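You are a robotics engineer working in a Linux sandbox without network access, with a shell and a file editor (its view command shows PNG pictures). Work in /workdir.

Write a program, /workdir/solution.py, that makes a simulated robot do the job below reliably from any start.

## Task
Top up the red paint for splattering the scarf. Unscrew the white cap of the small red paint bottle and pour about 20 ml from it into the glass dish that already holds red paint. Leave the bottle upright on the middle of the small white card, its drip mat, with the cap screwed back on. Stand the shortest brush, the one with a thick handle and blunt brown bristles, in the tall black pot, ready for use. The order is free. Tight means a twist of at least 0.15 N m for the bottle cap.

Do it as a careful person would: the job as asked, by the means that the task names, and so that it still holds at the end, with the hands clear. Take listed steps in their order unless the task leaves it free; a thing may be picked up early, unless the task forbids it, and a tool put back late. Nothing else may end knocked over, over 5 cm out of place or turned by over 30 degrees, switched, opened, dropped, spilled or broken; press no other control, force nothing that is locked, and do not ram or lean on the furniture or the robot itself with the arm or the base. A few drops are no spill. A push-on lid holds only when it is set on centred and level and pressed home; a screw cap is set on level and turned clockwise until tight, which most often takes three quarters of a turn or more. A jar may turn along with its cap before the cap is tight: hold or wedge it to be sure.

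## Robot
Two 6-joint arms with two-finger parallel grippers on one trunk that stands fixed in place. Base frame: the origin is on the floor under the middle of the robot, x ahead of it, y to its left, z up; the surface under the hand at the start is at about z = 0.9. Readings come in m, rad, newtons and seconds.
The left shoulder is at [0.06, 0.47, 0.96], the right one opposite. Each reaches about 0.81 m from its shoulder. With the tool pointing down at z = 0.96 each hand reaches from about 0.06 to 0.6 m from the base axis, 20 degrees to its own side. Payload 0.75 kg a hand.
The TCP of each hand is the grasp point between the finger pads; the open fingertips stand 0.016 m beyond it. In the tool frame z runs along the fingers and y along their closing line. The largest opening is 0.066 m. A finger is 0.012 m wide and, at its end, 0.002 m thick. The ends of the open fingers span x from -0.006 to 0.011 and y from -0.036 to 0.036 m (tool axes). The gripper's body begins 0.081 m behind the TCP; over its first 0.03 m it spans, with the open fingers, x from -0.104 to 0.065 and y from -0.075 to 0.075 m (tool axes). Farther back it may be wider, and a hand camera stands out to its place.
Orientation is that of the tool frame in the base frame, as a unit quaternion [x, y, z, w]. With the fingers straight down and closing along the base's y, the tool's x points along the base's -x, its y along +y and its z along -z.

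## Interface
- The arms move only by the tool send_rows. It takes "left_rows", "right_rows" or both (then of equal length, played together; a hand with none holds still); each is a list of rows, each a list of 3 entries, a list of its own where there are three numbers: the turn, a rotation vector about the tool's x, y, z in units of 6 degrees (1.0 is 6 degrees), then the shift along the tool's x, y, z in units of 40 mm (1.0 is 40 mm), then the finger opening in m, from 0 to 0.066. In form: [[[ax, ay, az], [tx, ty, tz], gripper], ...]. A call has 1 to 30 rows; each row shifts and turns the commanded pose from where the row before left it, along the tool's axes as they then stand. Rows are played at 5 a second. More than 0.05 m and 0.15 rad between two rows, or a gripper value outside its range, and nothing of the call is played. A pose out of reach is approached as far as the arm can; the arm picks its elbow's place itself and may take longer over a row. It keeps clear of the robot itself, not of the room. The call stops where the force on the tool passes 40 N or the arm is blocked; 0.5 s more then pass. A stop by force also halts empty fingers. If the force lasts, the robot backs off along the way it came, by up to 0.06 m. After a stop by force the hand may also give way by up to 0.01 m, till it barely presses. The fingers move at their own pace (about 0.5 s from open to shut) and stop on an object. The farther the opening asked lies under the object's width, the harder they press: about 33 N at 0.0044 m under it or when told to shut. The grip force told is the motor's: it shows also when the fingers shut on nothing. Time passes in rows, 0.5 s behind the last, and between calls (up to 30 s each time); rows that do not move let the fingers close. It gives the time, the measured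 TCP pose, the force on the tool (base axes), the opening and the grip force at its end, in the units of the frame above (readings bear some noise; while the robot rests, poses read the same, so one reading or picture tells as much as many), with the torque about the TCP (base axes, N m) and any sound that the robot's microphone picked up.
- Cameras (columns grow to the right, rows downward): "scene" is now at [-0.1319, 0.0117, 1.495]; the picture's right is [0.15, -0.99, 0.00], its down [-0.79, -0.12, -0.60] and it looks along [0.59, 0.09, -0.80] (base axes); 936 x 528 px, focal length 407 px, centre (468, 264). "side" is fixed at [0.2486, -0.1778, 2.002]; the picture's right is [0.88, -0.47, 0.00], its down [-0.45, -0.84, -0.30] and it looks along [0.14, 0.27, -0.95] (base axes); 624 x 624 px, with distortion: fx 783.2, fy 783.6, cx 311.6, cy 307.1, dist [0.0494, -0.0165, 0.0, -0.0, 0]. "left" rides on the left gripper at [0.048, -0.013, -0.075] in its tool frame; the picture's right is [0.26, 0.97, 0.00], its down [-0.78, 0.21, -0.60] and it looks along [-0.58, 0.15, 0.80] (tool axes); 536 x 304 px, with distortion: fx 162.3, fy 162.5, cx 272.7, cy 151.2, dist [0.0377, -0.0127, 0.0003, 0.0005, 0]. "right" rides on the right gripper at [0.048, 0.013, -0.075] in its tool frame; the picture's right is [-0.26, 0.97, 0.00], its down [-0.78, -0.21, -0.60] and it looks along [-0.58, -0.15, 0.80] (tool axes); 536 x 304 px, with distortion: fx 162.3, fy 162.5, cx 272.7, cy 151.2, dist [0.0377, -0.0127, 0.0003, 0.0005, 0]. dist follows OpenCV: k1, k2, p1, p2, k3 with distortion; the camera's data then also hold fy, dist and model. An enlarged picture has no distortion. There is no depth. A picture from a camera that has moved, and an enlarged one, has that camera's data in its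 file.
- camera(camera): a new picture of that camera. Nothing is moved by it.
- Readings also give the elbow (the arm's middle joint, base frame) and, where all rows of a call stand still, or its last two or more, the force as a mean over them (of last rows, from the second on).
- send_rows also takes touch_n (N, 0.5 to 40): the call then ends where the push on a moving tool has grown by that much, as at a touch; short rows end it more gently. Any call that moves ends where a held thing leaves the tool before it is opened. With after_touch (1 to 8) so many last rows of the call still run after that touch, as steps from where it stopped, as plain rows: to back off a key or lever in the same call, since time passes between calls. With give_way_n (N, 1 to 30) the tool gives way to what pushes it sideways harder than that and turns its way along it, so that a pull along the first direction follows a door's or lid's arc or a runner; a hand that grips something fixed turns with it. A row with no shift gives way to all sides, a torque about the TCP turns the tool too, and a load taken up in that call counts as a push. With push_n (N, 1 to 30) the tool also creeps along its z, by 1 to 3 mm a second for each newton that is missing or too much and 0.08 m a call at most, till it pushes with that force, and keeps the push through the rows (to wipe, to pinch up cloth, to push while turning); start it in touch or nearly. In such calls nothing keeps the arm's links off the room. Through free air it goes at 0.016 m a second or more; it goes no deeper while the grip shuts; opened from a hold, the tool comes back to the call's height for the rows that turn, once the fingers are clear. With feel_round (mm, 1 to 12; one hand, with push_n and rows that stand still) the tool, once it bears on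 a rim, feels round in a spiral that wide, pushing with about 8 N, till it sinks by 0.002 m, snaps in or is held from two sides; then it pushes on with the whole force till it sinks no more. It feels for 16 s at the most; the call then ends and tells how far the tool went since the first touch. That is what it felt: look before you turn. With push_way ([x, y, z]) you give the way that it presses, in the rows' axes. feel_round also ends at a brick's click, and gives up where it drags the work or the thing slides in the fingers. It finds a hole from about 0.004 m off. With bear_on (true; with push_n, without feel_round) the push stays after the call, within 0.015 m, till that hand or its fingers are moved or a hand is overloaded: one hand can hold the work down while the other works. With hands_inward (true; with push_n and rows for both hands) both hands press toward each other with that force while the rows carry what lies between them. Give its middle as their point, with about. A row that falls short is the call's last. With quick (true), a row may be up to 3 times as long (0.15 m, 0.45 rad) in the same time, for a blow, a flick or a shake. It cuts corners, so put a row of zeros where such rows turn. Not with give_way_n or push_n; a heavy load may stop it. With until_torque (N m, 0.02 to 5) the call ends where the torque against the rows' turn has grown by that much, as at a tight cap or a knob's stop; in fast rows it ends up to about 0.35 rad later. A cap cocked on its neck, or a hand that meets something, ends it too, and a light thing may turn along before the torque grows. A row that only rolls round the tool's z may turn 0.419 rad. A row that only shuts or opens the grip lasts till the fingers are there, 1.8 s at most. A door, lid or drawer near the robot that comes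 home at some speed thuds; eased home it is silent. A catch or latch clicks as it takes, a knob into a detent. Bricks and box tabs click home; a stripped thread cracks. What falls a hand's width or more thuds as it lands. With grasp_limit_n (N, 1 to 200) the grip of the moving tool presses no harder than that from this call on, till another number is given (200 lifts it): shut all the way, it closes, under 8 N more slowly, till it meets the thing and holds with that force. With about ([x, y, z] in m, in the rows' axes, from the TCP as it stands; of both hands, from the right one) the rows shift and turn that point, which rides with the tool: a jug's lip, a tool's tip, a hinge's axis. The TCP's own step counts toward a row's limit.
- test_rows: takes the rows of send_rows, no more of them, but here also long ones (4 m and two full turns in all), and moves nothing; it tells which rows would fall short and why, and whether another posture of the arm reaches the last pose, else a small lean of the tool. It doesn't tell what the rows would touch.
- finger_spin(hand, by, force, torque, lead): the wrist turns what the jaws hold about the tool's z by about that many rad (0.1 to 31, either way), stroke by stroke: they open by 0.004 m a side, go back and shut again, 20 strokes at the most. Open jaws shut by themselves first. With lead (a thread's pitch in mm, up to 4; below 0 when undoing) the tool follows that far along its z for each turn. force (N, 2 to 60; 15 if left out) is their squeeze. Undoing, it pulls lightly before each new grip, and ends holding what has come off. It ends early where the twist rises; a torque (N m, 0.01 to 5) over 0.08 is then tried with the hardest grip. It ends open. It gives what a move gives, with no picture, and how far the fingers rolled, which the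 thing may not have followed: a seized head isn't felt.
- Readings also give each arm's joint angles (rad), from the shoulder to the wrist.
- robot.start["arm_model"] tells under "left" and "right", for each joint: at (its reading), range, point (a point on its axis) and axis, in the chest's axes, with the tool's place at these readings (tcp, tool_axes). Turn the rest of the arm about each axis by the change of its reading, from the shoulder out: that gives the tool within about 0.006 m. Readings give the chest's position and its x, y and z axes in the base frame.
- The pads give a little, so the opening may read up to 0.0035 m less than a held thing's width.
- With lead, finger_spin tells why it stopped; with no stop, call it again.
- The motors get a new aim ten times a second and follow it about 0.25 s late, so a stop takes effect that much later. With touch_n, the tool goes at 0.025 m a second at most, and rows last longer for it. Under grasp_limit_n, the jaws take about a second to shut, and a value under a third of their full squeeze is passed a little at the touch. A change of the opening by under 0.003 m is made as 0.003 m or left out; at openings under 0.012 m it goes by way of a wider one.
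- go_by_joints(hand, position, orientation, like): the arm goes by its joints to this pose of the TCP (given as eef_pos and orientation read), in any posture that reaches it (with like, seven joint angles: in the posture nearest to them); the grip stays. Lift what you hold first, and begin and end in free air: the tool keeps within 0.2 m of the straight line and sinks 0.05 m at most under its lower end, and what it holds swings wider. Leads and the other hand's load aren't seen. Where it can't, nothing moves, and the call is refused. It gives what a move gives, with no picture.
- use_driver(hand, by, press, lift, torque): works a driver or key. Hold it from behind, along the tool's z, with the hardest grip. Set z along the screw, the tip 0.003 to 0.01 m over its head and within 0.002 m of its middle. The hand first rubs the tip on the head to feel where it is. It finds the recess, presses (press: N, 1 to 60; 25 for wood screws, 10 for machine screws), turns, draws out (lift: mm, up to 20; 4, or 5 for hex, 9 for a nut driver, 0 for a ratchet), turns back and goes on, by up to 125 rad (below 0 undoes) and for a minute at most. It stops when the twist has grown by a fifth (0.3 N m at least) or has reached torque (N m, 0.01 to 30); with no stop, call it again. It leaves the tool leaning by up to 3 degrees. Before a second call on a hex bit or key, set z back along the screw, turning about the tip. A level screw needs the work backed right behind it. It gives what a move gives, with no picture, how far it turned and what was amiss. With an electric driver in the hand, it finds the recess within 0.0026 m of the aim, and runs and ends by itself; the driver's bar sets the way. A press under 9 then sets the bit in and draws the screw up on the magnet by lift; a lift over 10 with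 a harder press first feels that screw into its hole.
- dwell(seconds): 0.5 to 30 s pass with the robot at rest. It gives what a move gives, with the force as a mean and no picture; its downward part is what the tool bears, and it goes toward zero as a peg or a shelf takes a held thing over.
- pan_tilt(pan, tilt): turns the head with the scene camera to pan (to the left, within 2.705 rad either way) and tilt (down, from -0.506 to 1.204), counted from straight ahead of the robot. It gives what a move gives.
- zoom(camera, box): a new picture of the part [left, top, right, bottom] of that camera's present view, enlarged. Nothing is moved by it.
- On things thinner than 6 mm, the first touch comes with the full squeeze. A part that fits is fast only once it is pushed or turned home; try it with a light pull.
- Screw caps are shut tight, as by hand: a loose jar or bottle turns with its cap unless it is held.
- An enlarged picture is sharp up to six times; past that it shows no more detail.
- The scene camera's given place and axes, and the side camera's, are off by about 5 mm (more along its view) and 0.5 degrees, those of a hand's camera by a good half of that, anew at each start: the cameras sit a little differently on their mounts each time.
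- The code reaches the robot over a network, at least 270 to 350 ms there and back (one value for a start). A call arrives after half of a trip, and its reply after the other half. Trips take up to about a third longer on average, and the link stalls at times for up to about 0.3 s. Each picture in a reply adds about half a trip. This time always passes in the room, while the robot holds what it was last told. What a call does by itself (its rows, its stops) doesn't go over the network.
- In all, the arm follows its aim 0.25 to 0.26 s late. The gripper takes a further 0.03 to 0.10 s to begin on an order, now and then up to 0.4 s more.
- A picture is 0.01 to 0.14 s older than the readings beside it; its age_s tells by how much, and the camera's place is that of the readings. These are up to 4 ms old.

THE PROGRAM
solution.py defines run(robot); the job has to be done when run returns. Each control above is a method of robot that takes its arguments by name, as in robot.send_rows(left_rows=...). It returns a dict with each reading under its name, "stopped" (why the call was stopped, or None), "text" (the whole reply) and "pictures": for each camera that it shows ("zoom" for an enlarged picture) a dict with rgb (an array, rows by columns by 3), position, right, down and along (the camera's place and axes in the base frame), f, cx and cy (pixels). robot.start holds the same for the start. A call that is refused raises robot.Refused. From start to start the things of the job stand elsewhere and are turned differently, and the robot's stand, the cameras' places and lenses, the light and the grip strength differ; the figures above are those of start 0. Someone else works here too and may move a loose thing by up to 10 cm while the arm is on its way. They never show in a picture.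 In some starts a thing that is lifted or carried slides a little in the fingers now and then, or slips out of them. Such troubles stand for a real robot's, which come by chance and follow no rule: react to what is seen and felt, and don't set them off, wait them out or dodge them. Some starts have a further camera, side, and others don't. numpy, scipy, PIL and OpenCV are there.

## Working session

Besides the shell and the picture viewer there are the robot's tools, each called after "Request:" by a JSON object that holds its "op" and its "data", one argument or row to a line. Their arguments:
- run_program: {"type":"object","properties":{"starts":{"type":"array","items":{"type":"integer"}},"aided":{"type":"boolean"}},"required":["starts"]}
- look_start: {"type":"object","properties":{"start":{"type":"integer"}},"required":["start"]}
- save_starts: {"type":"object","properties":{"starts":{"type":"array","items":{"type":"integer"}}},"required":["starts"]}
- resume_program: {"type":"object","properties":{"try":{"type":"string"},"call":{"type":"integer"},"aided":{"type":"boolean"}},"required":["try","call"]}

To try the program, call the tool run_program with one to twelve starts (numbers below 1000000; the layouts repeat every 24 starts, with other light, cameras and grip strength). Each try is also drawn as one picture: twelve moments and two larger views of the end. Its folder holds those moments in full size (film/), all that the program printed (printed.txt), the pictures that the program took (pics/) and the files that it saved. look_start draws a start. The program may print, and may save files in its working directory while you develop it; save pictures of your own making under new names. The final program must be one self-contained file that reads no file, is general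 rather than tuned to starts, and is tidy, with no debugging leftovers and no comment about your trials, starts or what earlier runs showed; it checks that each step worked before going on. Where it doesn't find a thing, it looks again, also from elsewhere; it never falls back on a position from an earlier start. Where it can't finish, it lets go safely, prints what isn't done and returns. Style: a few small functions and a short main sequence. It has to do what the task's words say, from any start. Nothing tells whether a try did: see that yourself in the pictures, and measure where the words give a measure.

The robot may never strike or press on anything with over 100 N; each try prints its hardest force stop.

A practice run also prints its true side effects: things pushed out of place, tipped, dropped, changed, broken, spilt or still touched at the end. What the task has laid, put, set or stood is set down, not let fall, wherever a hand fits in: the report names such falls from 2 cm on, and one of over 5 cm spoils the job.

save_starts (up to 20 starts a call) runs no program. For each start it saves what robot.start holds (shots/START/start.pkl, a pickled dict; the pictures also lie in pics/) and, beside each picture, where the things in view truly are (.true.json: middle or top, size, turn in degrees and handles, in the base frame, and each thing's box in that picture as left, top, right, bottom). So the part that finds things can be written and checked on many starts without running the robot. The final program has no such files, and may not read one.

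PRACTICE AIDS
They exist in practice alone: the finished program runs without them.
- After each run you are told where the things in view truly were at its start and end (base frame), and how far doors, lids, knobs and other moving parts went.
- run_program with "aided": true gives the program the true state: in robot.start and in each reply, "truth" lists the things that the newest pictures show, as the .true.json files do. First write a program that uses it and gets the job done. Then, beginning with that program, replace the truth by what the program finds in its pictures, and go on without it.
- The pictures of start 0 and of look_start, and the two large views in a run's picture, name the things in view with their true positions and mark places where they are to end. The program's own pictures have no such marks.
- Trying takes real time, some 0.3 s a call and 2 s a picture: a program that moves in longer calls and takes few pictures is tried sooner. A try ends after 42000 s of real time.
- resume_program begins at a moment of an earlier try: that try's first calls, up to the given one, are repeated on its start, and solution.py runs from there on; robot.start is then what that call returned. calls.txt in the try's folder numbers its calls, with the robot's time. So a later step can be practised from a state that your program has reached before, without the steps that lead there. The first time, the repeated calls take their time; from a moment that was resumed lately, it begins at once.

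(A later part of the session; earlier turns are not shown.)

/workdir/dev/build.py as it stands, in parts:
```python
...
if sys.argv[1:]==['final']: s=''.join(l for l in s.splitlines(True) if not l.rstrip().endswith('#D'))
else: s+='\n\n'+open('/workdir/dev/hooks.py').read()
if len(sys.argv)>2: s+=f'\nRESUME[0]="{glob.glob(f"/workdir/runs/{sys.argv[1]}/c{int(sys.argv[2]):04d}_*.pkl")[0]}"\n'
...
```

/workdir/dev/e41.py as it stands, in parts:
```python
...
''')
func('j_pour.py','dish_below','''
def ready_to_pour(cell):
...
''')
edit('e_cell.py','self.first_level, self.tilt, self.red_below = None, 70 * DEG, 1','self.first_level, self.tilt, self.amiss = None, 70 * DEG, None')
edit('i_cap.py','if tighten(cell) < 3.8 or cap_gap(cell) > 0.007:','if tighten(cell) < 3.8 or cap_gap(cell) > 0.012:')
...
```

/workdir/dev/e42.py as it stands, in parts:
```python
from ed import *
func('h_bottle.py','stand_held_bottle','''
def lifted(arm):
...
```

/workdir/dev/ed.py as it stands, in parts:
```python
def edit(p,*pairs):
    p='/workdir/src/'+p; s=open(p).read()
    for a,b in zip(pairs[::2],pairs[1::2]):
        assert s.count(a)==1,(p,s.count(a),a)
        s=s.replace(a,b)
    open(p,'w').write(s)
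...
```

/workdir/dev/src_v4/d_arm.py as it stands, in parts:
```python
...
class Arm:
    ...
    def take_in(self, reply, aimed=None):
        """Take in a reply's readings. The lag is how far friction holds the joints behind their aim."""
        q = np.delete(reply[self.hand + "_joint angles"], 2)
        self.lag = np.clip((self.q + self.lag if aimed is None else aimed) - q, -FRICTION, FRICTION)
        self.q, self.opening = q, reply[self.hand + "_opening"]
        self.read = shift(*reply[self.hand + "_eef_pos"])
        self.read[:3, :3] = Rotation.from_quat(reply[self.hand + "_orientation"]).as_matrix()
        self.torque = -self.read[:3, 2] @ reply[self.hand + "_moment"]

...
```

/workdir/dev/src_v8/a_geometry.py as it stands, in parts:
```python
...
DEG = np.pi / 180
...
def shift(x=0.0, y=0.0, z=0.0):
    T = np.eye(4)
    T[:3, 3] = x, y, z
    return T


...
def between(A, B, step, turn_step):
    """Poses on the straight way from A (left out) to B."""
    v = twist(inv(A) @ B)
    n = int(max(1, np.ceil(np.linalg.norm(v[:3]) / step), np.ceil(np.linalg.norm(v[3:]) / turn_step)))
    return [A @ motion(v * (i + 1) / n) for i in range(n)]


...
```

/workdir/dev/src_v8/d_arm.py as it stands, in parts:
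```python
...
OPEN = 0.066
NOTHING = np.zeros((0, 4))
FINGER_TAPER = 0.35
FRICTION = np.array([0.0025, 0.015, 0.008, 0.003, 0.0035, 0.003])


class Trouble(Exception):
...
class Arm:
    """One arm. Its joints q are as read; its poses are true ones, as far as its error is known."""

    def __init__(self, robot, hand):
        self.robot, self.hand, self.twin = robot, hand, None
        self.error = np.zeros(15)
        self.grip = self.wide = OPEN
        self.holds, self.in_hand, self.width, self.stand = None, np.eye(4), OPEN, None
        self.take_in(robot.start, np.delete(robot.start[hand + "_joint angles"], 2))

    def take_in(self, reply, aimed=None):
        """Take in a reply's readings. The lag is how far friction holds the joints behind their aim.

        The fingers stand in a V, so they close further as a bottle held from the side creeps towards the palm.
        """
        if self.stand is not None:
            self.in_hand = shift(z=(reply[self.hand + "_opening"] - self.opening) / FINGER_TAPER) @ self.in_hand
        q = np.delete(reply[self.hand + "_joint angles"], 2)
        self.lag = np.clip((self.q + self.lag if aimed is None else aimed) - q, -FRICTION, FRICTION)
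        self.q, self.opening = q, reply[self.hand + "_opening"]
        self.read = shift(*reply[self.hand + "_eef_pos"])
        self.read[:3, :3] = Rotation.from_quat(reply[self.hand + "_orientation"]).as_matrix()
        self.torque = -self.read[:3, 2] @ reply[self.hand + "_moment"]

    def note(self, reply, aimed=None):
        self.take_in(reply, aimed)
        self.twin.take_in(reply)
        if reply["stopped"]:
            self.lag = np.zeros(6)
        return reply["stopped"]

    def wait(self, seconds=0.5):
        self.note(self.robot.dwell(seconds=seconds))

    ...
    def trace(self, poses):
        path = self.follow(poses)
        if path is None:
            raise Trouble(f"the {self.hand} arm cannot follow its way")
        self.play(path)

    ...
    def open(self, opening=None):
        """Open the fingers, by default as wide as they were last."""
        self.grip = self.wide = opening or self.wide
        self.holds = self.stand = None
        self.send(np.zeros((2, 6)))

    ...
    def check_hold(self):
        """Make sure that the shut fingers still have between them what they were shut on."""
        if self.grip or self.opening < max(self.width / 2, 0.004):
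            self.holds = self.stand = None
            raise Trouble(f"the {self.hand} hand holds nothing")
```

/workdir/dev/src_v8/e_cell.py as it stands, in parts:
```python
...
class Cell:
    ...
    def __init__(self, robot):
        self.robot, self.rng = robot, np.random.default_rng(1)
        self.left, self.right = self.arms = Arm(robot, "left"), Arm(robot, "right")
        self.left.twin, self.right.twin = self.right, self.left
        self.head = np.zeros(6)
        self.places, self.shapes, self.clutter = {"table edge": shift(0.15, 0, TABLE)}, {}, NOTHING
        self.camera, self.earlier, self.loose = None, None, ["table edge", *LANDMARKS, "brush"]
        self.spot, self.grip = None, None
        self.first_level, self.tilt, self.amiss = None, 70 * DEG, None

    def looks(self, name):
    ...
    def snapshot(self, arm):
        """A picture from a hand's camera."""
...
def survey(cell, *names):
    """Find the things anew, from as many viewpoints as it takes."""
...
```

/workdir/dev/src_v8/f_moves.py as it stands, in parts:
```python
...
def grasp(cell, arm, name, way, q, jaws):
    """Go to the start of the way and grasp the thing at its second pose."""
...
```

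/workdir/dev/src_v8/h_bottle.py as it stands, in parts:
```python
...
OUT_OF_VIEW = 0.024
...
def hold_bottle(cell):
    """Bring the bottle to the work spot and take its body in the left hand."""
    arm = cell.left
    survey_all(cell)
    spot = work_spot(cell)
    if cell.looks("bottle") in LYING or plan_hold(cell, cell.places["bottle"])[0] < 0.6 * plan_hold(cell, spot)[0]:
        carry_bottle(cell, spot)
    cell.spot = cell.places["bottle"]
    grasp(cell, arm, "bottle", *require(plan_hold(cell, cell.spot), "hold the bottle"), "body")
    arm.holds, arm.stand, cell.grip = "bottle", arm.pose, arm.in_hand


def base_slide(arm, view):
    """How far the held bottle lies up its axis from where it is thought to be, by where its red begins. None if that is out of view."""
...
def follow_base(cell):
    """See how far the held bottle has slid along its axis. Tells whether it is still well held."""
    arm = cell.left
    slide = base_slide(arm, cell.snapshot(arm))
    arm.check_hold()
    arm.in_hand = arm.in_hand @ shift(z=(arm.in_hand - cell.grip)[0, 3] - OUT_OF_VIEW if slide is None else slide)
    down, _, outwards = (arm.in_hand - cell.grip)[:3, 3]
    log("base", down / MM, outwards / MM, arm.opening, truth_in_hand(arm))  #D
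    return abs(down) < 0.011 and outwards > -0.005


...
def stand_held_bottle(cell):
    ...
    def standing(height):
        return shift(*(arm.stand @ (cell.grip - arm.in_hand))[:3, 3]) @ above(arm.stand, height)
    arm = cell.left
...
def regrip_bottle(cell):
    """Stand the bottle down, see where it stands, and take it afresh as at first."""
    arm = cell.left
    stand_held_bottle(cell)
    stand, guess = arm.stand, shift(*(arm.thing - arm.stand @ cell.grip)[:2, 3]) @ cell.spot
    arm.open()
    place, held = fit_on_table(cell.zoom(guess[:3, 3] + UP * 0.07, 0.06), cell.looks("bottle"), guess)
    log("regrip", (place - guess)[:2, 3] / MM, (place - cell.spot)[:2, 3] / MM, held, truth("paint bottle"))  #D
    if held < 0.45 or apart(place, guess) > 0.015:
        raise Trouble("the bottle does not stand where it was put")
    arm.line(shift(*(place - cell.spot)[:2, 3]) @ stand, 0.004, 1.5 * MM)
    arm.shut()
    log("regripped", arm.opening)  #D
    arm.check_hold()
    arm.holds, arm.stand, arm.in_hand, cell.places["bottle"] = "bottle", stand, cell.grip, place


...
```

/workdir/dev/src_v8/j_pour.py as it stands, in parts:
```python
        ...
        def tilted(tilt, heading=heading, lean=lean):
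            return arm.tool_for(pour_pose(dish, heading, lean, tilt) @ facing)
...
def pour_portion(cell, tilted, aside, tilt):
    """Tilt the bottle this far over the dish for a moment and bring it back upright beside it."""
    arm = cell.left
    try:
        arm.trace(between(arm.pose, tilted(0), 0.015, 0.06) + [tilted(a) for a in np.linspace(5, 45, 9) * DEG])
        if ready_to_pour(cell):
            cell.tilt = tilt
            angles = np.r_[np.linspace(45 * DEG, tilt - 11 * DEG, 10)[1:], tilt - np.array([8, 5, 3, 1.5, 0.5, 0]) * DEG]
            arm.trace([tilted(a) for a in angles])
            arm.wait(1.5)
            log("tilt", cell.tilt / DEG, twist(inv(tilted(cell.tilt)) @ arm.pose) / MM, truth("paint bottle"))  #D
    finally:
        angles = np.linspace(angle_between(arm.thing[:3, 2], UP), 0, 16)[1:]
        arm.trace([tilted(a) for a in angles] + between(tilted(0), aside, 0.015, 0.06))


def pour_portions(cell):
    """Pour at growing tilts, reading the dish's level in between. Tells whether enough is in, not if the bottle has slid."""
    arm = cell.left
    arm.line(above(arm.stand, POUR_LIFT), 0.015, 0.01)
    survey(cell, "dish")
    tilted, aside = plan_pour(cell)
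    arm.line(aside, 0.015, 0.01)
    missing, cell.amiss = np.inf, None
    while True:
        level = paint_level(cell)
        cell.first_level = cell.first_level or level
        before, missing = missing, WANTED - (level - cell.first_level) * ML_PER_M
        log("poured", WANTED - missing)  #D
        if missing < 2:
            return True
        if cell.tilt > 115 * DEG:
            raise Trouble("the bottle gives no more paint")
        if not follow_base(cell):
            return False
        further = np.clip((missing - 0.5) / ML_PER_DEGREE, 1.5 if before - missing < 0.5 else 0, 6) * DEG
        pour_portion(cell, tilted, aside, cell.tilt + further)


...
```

View /workdir/dev/m.png

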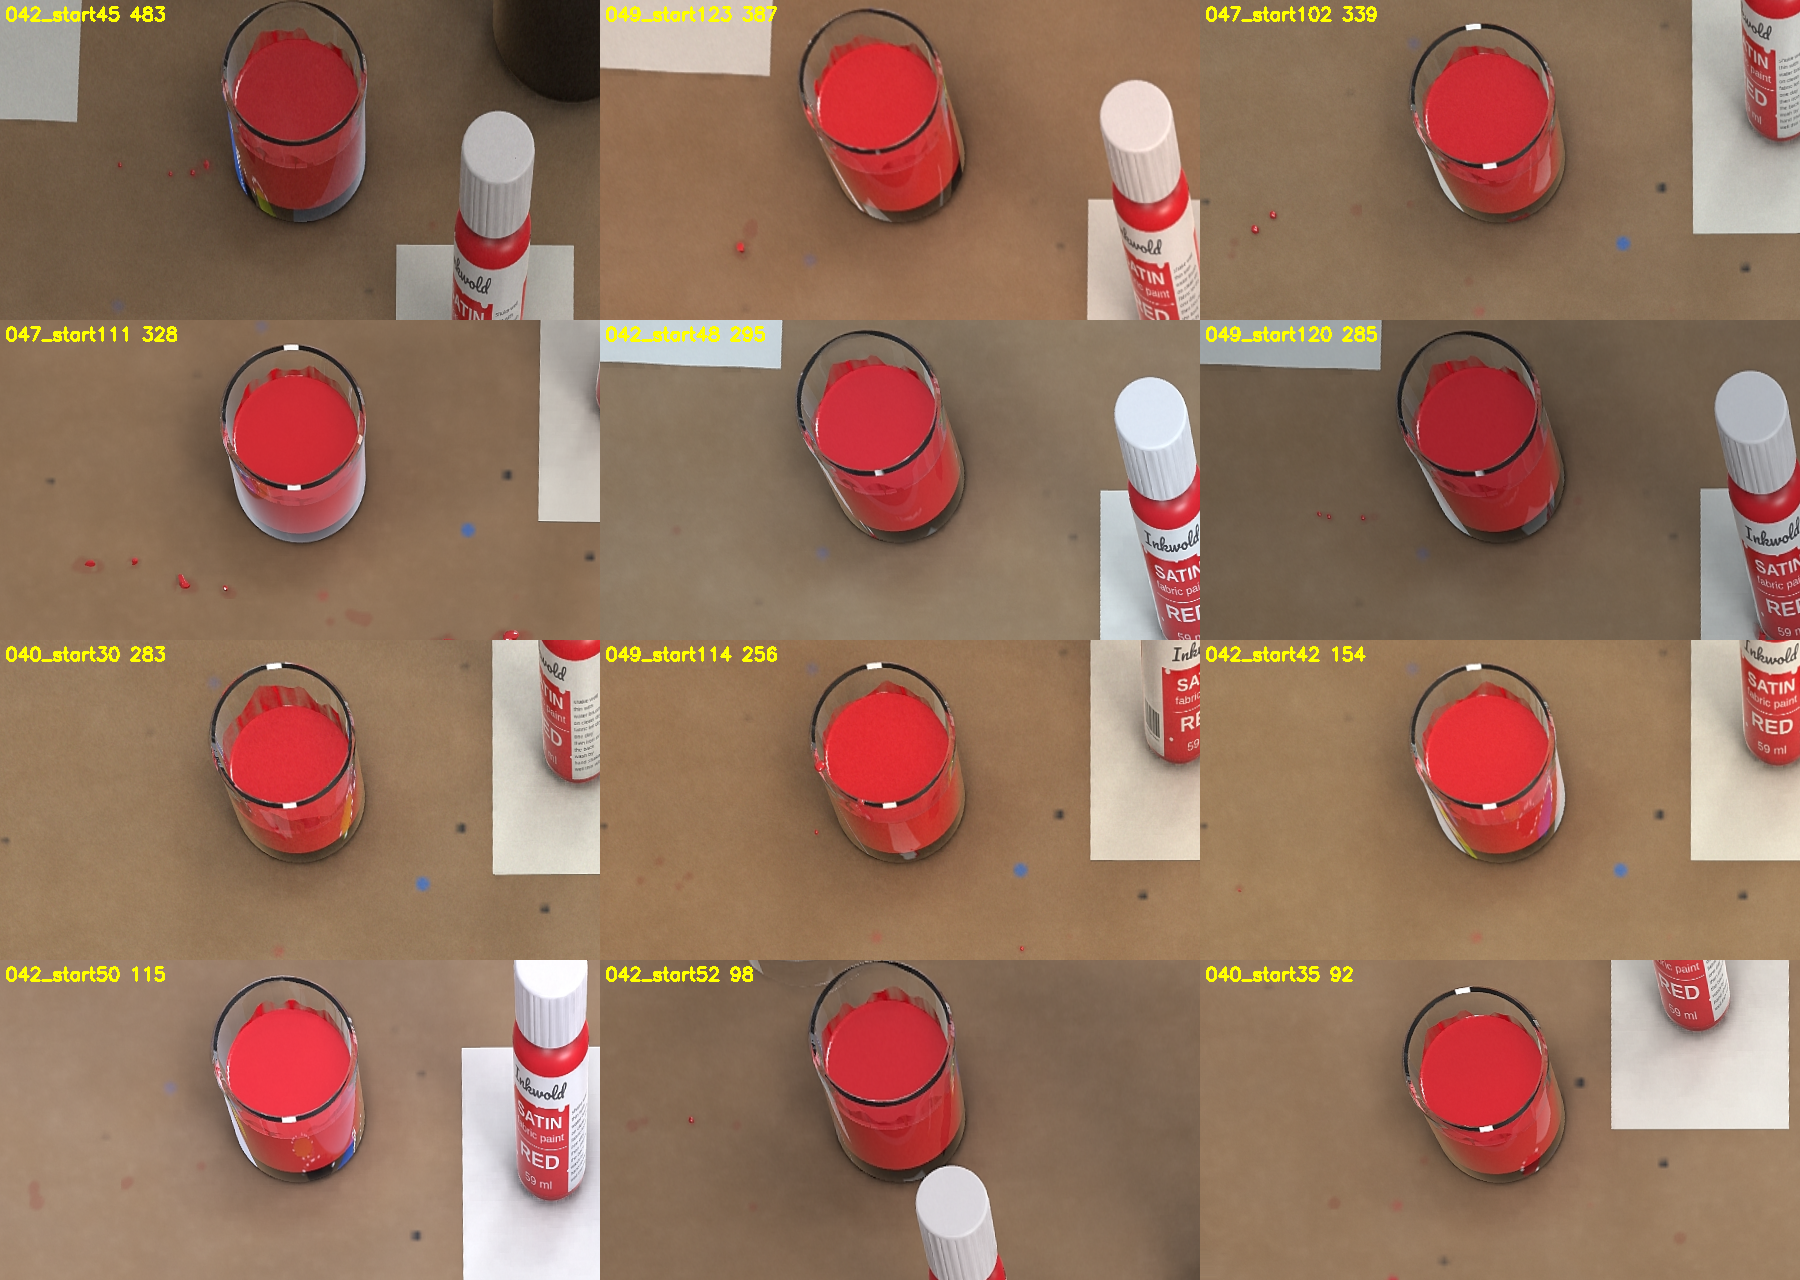

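```bash
cd /workdir/dev; python - <<'E'
from ed import *
edit('d_arm.py','''FINGER_TAPER = 0.35
''','''FINGER_TAPER = 0.35
# Fingers that read less than this on the bottle have its neck, and it has slid down so far.
NECK_OPENING, NECK_SLIDE = 0.021, 0.046
''','''        self.holds, self.in_hand, self.width, self.stand = None, np.eye(4), OPEN, None
''','''        self.holds, self.in_hand, self.width = None, np.eye(4), OPEN
        self.stand, self.taken = None, None
''','''        """Take in a reply's readings. The lag is how far friction holds the joints behind their aim.

        The fingers stand in a V, so they close further as a bottle held from the side creeps towards the palm.
        """
        if self.stand is not None:
            self.in_hand = shift(z=(reply[self.hand + "_opening"] - self.opening) / FINGER_TAPER) @ self.in_hand
''','''        """Take in a reply's readings. The lag is how far friction holds the joints behind their aim."""
        if self.stand is not None:
            self.feel_bottle(reply[self.hand + "_opening"])
''','''    def note(self, reply, aimed=None):
''','''    def feel_bottle(self, opening):
        """The fingers stand in a V, so they close further as a bottle held from the side creeps towards the palm."""
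        if opening < NECK_OPENING:
            self.in_hand = self.taken @ shift(z=-NECK_SLIDE)
        else:
            self.in_hand = shift(z=(opening - self.opening) / FINGER_TAPER) @ self.in_hand

    def note(self, reply, aimed=None):
''','''    """One arm. Its joints q are as read; its poses are true ones, as far as its error is known."""
''','''    """One arm. Its joints q are as read; its poses are true ones, as far as its error is known.

    While it holds the bottle from the side, stand and taken are its pose and the bottle's place in it at the grasp.
    """
''')
edit('e_cell.py','''        self.spot, self.grip = None, None
        self.first_level, self.tilt, self.amiss = None, 70 * DEG, None
''','''        self.spot, self.first_level, self.tilt, self.amiss = None, None, 70 * DEG, None
''')
edit('h_bottle.py','arm.holds, arm.stand, cell.grip = ','arm.holds, arm.stand, arm.taken = ',
'''    slide = base_slide(arm, cell.snapshot(arm))
    arm.check_hold()
    arm.in_hand = arm.in_hand @ shift(z=(arm.in_hand - cell.grip)[0, 3] - OUT_OF_VIEW if slide is None else slide)
    down, _, outwards = (arm.in_hand - cell.grip)[:3, 3]
''','''    slide = base_slide(arm, cell.snapshot(arm))
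    arm.check_hold()
    if arm.opening > NECK_OPENING:
        arm.in_hand = arm.in_hand @ shift(z=(arm.in_hand - arm.taken)[0, 3] - OUT_OF_VIEW if slide is None else slide)
    down, _, outwards = (arm.in_hand - arm.taken)[:3, 3]
''','(cell.grip - arm.in_hand)','(arm.taken - arm.in_hand)','arm.stand @ cell.grip','arm.stand @ arm.taken','stand, cell.grip, place','stand, arm.taken, place')
edit('j_pour.py','''    survey(cell, "dish")
    tilted''','''    if not follow_base(cell):
        return False
    survey(cell, "dish")
    tilted''','''    """Tilt the bottle this far over the dish for a moment and bring it back upright beside it."""''',
'''    """Tilt the bottle this far over the dish for a moment, let it drip off upright, and bring it back beside the dish."""''',
'''        arm.trace([tilted(a) for a in angles] + between(tilted(0), aside, 0.015, 0.06))
''','''        arm.trace([tilted(a) for a in angles])
        arm.wait(4)
        arm.trace(between(arm.pose, aside, 0.015, 0.06))
''')
s=open('hooks.py').read().replace("    if old:\n","    if 'grip' in d:\n        cell.left.taken=d['grip']; cell.right.taken=None\n    if old:\n"); open('hooks.py','w').write(s)
E
grep -n "cell.grip" ../src/*.py; sed -n '/^def ready_to_pour/,$p' ../src/j_pour.py; sed -n '/^def lifted/,/^def place_bottle/p' ../src/h_bottle.py
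```

```text
def ready_to_pour(cell):
    """Whether the left hand's camera shows paint under the bottle, and the bottle where it was in the fingers.

    Both were seen to be right a moment ago, so what looks amiss twice running is put down to the light.
    """
    arm = cell.left
    view = cell.snapshot(arm)
    arm.check_hold()
    view.blockers = np.vstack([view.blockers, carry(inv(view.pose) @ arm.thing, BOTTLE_BALLS + [0, 0, 0, 3 * MM])])
    paint = apply(cell.places["dish"], np.vstack([circle(radius, z) for radius in (12, 24) for z in (4, 8)]))
    paint = paint[view.inside(view.project(paint)) & ~view.hidden(apply(inv(view.pose), paint))]
    slide, before = base_slide(arm, view), cell.amiss
    cell.amiss = len(paint) > 8 and redness(view, paint).mean() < 0.3, slide is None or abs(slide) > 0.005
    log("ready", len(paint), len(paint) and redness(view, paint).mean(), slide, cell.amiss)  #D
    return not any(cell.amiss) or cell.amiss == before


def pour_portion(cell, tilted, aside, tilt):
    """Tilt the bottle this far over the dish for a moment, let it drip off upright, and bring it back beside the dish."""
    arm = cell.left
    try:
        arm.trace(between(arm.pose, tilted(0), 0.015, 0.06) + [tilted(a) for a in np.linspace(5, 45, 9) * DEG])
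        if ready_to_pour(cell):
            cell.tilt = tilt
            angles = np.r_[np.linspace(45 * DEG, tilt - 11 * DEG, 10)[1:], tilt - np.array([8, 5, 3, 1.5, 0.5, 0]) * DEG]
            arm.trace([tilted(a) for a in angles])
            arm.wait(1.5)
            log("tilt", cell.tilt / DEG, twist(inv(tilted(cell.tilt)) @ arm.pose) / MM, truth("paint bottle"))  #D
    finally:
        angles = np.linspace(angle_between(arm.thing[:3, 2], UP), 0, 16)[1:]
        arm.trace([tilted(a) for a in angles])
        arm.wait(4)
        arm.trace(between(arm.pose, aside, 0.015, 0.06))


def pour_portions(cell):
    """Pour at growing tilts, reading the dish's level in between. Tells whether enough is in, not if the bottle has slid."""
    arm = cell.left
    arm.line(above(arm.stand, POUR_LIFT), 0.015, 0.01)
    if not follow_base(cell):
        return False
    survey(cell, "dish")
    tilted, aside = plan_pour(cell)
    arm.line(aside, 0.015, 0.01)
    missing, cell.amiss = np.inf, None
    while True:
        level = paint_level(cell)
        cell.first_level = cell.first_level or level
        before, missing = missing, WANTED - (level - cell.first_level) * ML_PER_M
        log("poured", WANTED - missing)  #D
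        if missing < 2:
            return True
        if cell.tilt > 115 * DEG:
            raise Trouble("the bottle gives no more paint")
        if not follow_base(cell):
            return False
        further = np.clip((missing - 0.5) / ML_PER_DEGREE, 1.5 if before - missing < 0.5 else 0, 6) * DEG
        pour_portion(cell, tilted, aside, cell.tilt + further)


def pour(cell):
    """Pour the wanted amount into the dish, taking the bottle afresh whenever it has slid in the fingers."""
    open_bottle(cell)
    hold_cap_aside(cell)
    for _ in range(10):
        if pour_portions(cell):
            return
        regrip_bottle(cell)
        cell.tilt -= 3 * DEG
    raise Trouble("the bottle keeps sliding in the fingers")
def lifted(arm):
    return arm.thing[2, 3] > TABLE + 0.015


def stand_held_bottle(cell):
    """Stand the bottle that the left hand holds where it was taken, without letting go."""
    def standing(height):
        return shift(*(arm.stand @ (arm.taken - arm.in_hand))[:3, 3]) @ above(arm.stand, height)
    arm = cell.left
    if lifted(arm):
        arm.line(above(arm.stand, POUR_LIFT), 0.015, 0.01)
        follow_base(cell)
        arm.line(standing(0.018), tolerance=3 * MM)
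    if arm.thing[2, 3] > TABLE + 0.004:
        arm.sink(standing(-0.006))
    arm.check_hold()


def regrip_bottle(cell):
    """Stand the bottle down, see where it stands, and take it afresh as at first."""
    arm = cell.left
    stand_held_bottle(cell)
    stand, guess = arm.stand, shift(*(arm.thing - arm.stand @ arm.taken)[:2, 3]) @ cell.spot
    arm.open()
    place, held = fit_on_table(cell.zoom(guess[:3, 3] + UP * 0.07, 0.06), cell.looks("bottle"), guess)
    log("regrip", (place - guess)[:2, 3] / MM, (place - cell.spot)[:2, 3] / MM, held, truth("paint bottle"))  #D
    if held < 0.45 or apart(place, guess) > 0.015:
        raise Trouble("the bottle does not stand where it was put")
    arm.line(shift(*(place - cell.spot)[:2, 3]) @ stand, 0.004, 1.5 * MM)
    arm.shut()
    log("regripped", arm.opening)  #D
    arm.check_hold()
    arm.holds, arm.stand, arm.in_hand, cell.places["bottle"] = "bottle", stand, arm.taken, place


def place_bottle(cell):
```

```bash
cd /workdir; ls; ls dev | head -100; wc -l src/*.py; diff -ru dev/src_v8 src
```

```text
dev
old
pics
runs
shots
solution.py
src
start0
__pycache__
brush_set.pkl
bs.pkl
build.py
camfit.pkl
camfit2.pkl
core.py
core_old.py
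e1.py
e2.py
e3.py
e4.py
e40.py
e41.py
e42.py
e5.py
e6.py
e7.py
e8.py
ed.py
efit.py
exp_cap.py
exp_capdrop.py
exp_dish.py
fm.py
hooks.py
lib0.py
m.png
m0.png
m1.png
m1.py
mont.py
o1.txt
o2.txt
off.py
pm.py
pv.py
r47.pkl
r51.pkl
src_v1
src_v2
src_v3
src_v4
src_v5
src_v6
src_v7
src_v8
sum.sh
t1.py
t10.py
t11.py
t12.py
t13.py
t14.py
t15.py
t16.py
t17.py
t18.py
t19.py
t2.py
t20.py
t21.py
t22.py
t23.py
t24.py
t25.py
t26.py
t27.py
t28.py
t29.py
t3.py
t30.py
t31.py
t32.py
t33.py
t34.py
t35.py
t36.py
t37.py
t38.py
t39.py
t4.py
t40.py
t41.py
t42.py
t43.py
t44.py
t45.py
t46.py
t47.py
t48.py
t49.py
t5.py
t50.py
t51.py
t52.py
t53.py
t54.py
t55.py
t56.py
  185 src/a_geometry.py
  198 src/b_vision.py
  118 src/c_things.py
  204 src/d_arm.py
  335 src/e_cell.py
  202 src/f_moves.py
   75 src/g_brush.py
  138 src/h_bottle.py
  201 src/i_cap.py
  135 src/j_pour.py
   64 src/k_main.py
 1855 total
diff -ru dev/src_v8/d_arm.py src/d_arm.py
--- dev/src_v8/d_arm.py	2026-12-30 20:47:16.693877398 +0000
+++ src/d_arm.py	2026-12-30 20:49:00.403831557 +0000
@@ -3,6 +3,8 @@
 OPEN = 0.066
 NOTHING = np.zeros((0, 4))
 FINGER_TAPER = 0.35
+# Fingers that read less than this on the bottle have its neck, and it has slid down so far.
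+NECK_OPENING, NECK_SLIDE = 0.021, 0.046
 FRICTION = np.array([0.0025, 0.015, 0.008, 0.003, 0.0035, 0.003])
 
 
@@ -35,22 +37,23 @@
 
 
 class Arm:
-    """One arm. Its joints q are as read; its poses are true ones, as far as its error is known."""
+    """One arm. Its joints q are as read; its poses are true ones, as far as its error is known.
+
+    While it holds the bottle from the side, stand and taken are its pose and the bottle's place in it at the grasp.
+    """
 
     def __init__(self, robot, hand):
         self.robot, self.hand, self.twin = robot, hand, None
         self.error = np.zeros(15)
         self.grip = self.wide = OPEN
-        self.holds, self.in_hand, self.width, self.stand = None, np.eye(4), OPEN, None
+        self.holds, self.in_hand, self.width = None, np.eye(4), OPEN
+        self.stand, self.taken = None, None
         self.take_in(robot.start, np.delete(robot.start[hand + "_joint angles"], 2))
 
     def take_in(self, reply, aimed=None):
-        """Take in a reply's readings. The lag is how far friction holds the joints behind their aim.
-
-        The fingers stand in a V, so they close further as a bottle held from the side creeps towards the palm.
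-        """
+        """Take in a reply's readings. The lag is how far friction holds the joints behind their aim."""
         if self.stand is not None:
-            self.in_hand = shift(z=(reply[self.hand + "_opening"] - self.opening) / FINGER_TAPER) @ self.in_hand
+            self.feel_bottle(reply[self.hand + "_opening"])
         q = np.delete(reply[self.hand + "_joint angles"], 2)
         self.lag = np.clip((self.q + self.lag if aimed is None else aimed) - q, -FRICTION, FRICTION)
         self.q, self.opening = q, reply[self.hand + "_opening"]
@@ -58,6 +61,13 @@
         self.read[:3, :3] = Rotation.from_quat(reply[self.hand + "_orientation"]).as_matrix()
         self.torque = -self.read[:3, 2] @ reply[self.hand + "_moment"]
 
+    def feel_bottle(self, opening):
+        """The fingers stand in a V, so they close further as a bottle held from the side creeps towards the palm."""
+        if opening < NECK_OPENING:
+            self.in_hand = self.taken @ shift(z=-NECK_SLIDE)
+        else:
+            self.in_hand = shift(z=(opening - self.opening) / FINGER_TAPER) @ self.in_hand
+
     def note(self, reply, aimed=None):
         self.take_in(reply, aimed)
         self.twin.take_in(reply)
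diff -ru dev/src_v8/e_cell.py src/e_cell.py
--- dev/src_v8/e_cell.py	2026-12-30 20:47:16.688360998 +0000
+++ src/e_cell.py	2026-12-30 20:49:00.404534607 +0000
@@ -18,8 +18,7 @@
         self.head = np.zeros(6)
         self.places, self.shapes, self.clutter = {"table edge": shift(0.15, 0, TABLE)}, {}, NOTHING
         self.camera, self.earlier, self.loose = None, None, ["table edge", *LANDMARKS, "brush"]
-        self.spot, self.grip = None, None
-        self.first_level, self.tilt, self.amiss = None, 70 * DEG, None
+        self.spot, self.first_level, self.tilt, self.amiss = None, None, 70 * DEG, None
 
     def looks(self, name):
         """The name of the shape that a thing has just now."""
diff -ru dev/src_v8/h_bottle.py src/h_bottle.py
--- dev/src_v8/h_bottle.py	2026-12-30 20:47:16.690097138 +0000
+++ src/h_bottle.py	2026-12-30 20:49:00.405466396 +0000
@@ -67,7 +67,7 @@
         carry_bottle(cell, spot)
     cell.spot = cell.places["bottle"]
     grasp(cell, arm, "bottle", *require(plan_hold(cell, cell.spot), "hold the bottle"), "body")
-    arm.holds, arm.stand, cell.grip = "bottle", arm.pose, arm.in_hand
+    arm.holds, arm.stand, arm.taken = "bottle", arm.pose, arm.in_hand
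 
 
 def base_slide(arm, view):
@@ -84,8 +84,9 @@
     arm = cell.left
     slide = base_slide(arm, cell.snapshot(arm))
     arm.check_hold()
-    arm.in_hand = arm.in_hand @ shift(z=(arm.in_hand - cell.grip)[0, 3] - OUT_OF_VIEW if slide is None else slide)
-    down, _, outwards = (arm.in_hand - cell.grip)[:3, 3]
+    if arm.opening > NECK_OPENING:
+        arm.in_hand = arm.in_hand @ shift(z=(arm.in_hand - arm.taken)[0, 3] - OUT_OF_VIEW if slide is None else slide)
+    down, _, outwards = (arm.in_hand - arm.taken)[:3, 3]
     log("base", down / MM, outwards / MM, arm.opening, truth_in_hand(arm))  #D
     return abs(down) < 0.011 and outwards > -0.005
 
@@ -97,7 +98,7 @@
 def stand_held_bottle(cell):
     """Stand the bottle that the left hand holds where it was taken, without letting go."""
     def standing(height):
-        return shift(*(arm.stand @ (cell.grip - arm.in_hand))[:3, 3]) @ above(arm.stand, height)
+        return shift(*(arm.stand @ (arm.taken - arm.in_hand))[:3, 3]) @ above(arm.stand, height)
     arm = cell.left
     if lifted(arm):
         arm.line(above(arm.stand, POUR_LIFT), 0.015, 0.01)
@@ -112,7 +113,7 @@
     """Stand the bottle down, see where it stands, and take it afresh as at first."""
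     arm = cell.left
     stand_held_bottle(cell)
-    stand, guess = arm.stand, shift(*(arm.thing - arm.stand @ cell.grip)[:2, 3]) @ cell.spot
+    stand, guess = arm.stand, shift(*(arm.thing - arm.stand @ arm.taken)[:2, 3]) @ cell.spot
     arm.open()
     place, held = fit_on_table(cell.zoom(guess[:3, 3] + UP * 0.07, 0.06), cell.looks("bottle"), guess)
     log("regrip", (place - guess)[:2, 3] / MM, (place - cell.spot)[:2, 3] / MM, held, truth("paint bottle"))  #D
@@ -122,7 +123,7 @@
     arm.shut()
     log("regripped", arm.opening)  #D
     arm.check_hold()
-    arm.holds, arm.stand, arm.in_hand, cell.places["bottle"] = "bottle", stand, cell.grip, place
+    arm.holds, arm.stand, arm.in_hand, cell.places["bottle"] = "bottle", stand, arm.taken, place
 
 
 def place_bottle(cell):
diff -ru dev/src_v8/j_pour.py src/j_pour.py
--- dev/src_v8/j_pour.py	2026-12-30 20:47:16.693268448 +0000
+++ src/j_pour.py	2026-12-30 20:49:00.406241366 +0000
@@ -81,7 +81,7 @@
 
 
 def pour_portion(cell, tilted, aside, tilt):
-    """Tilt the bottle this far over the dish for a moment and bring it back upright beside it."""
+    """Tilt the bottle this far over the dish for a moment, let it drip off upright, and bring it back beside the dish."""
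     arm = cell.left
     try:
         arm.trace(between(arm.pose, tilted(0), 0.015, 0.06) + [tilted(a) for a in np.linspace(5, 45, 9) * DEG])
@@ -93,13 +93,17 @@
             log("tilt", cell.tilt / DEG, twist(inv(tilted(cell.tilt)) @ arm.pose) / MM, truth("paint bottle"))  #D
     finally:
         angles = np.linspace(angle_between(arm.thing[:3, 2], UP), 0, 16)[1:]
-        arm.trace([tilted(a) for a in angles] + between(tilted(0), aside, 0.015, 0.06))
+        arm.trace([tilted(a) for a in angles])
+        arm.wait(4)
+        arm.trace(between(arm.pose, aside, 0.015, 0.06))
 
 
 def pour_portions(cell):
     """Pour at growing tilts, reading the dish's level in between. Tells whether enough is in, not if the bottle has slid."""
     arm = cell.left
     arm.line(above(arm.stand, POUR_LIFT), 0.015, 0.01)
+    if not follow_base(cell):
+        return False
     survey(cell, "dish")
     tilted, aside = plan_pour(cell)
     arm.line(aside, 0.015, 0.01)
```

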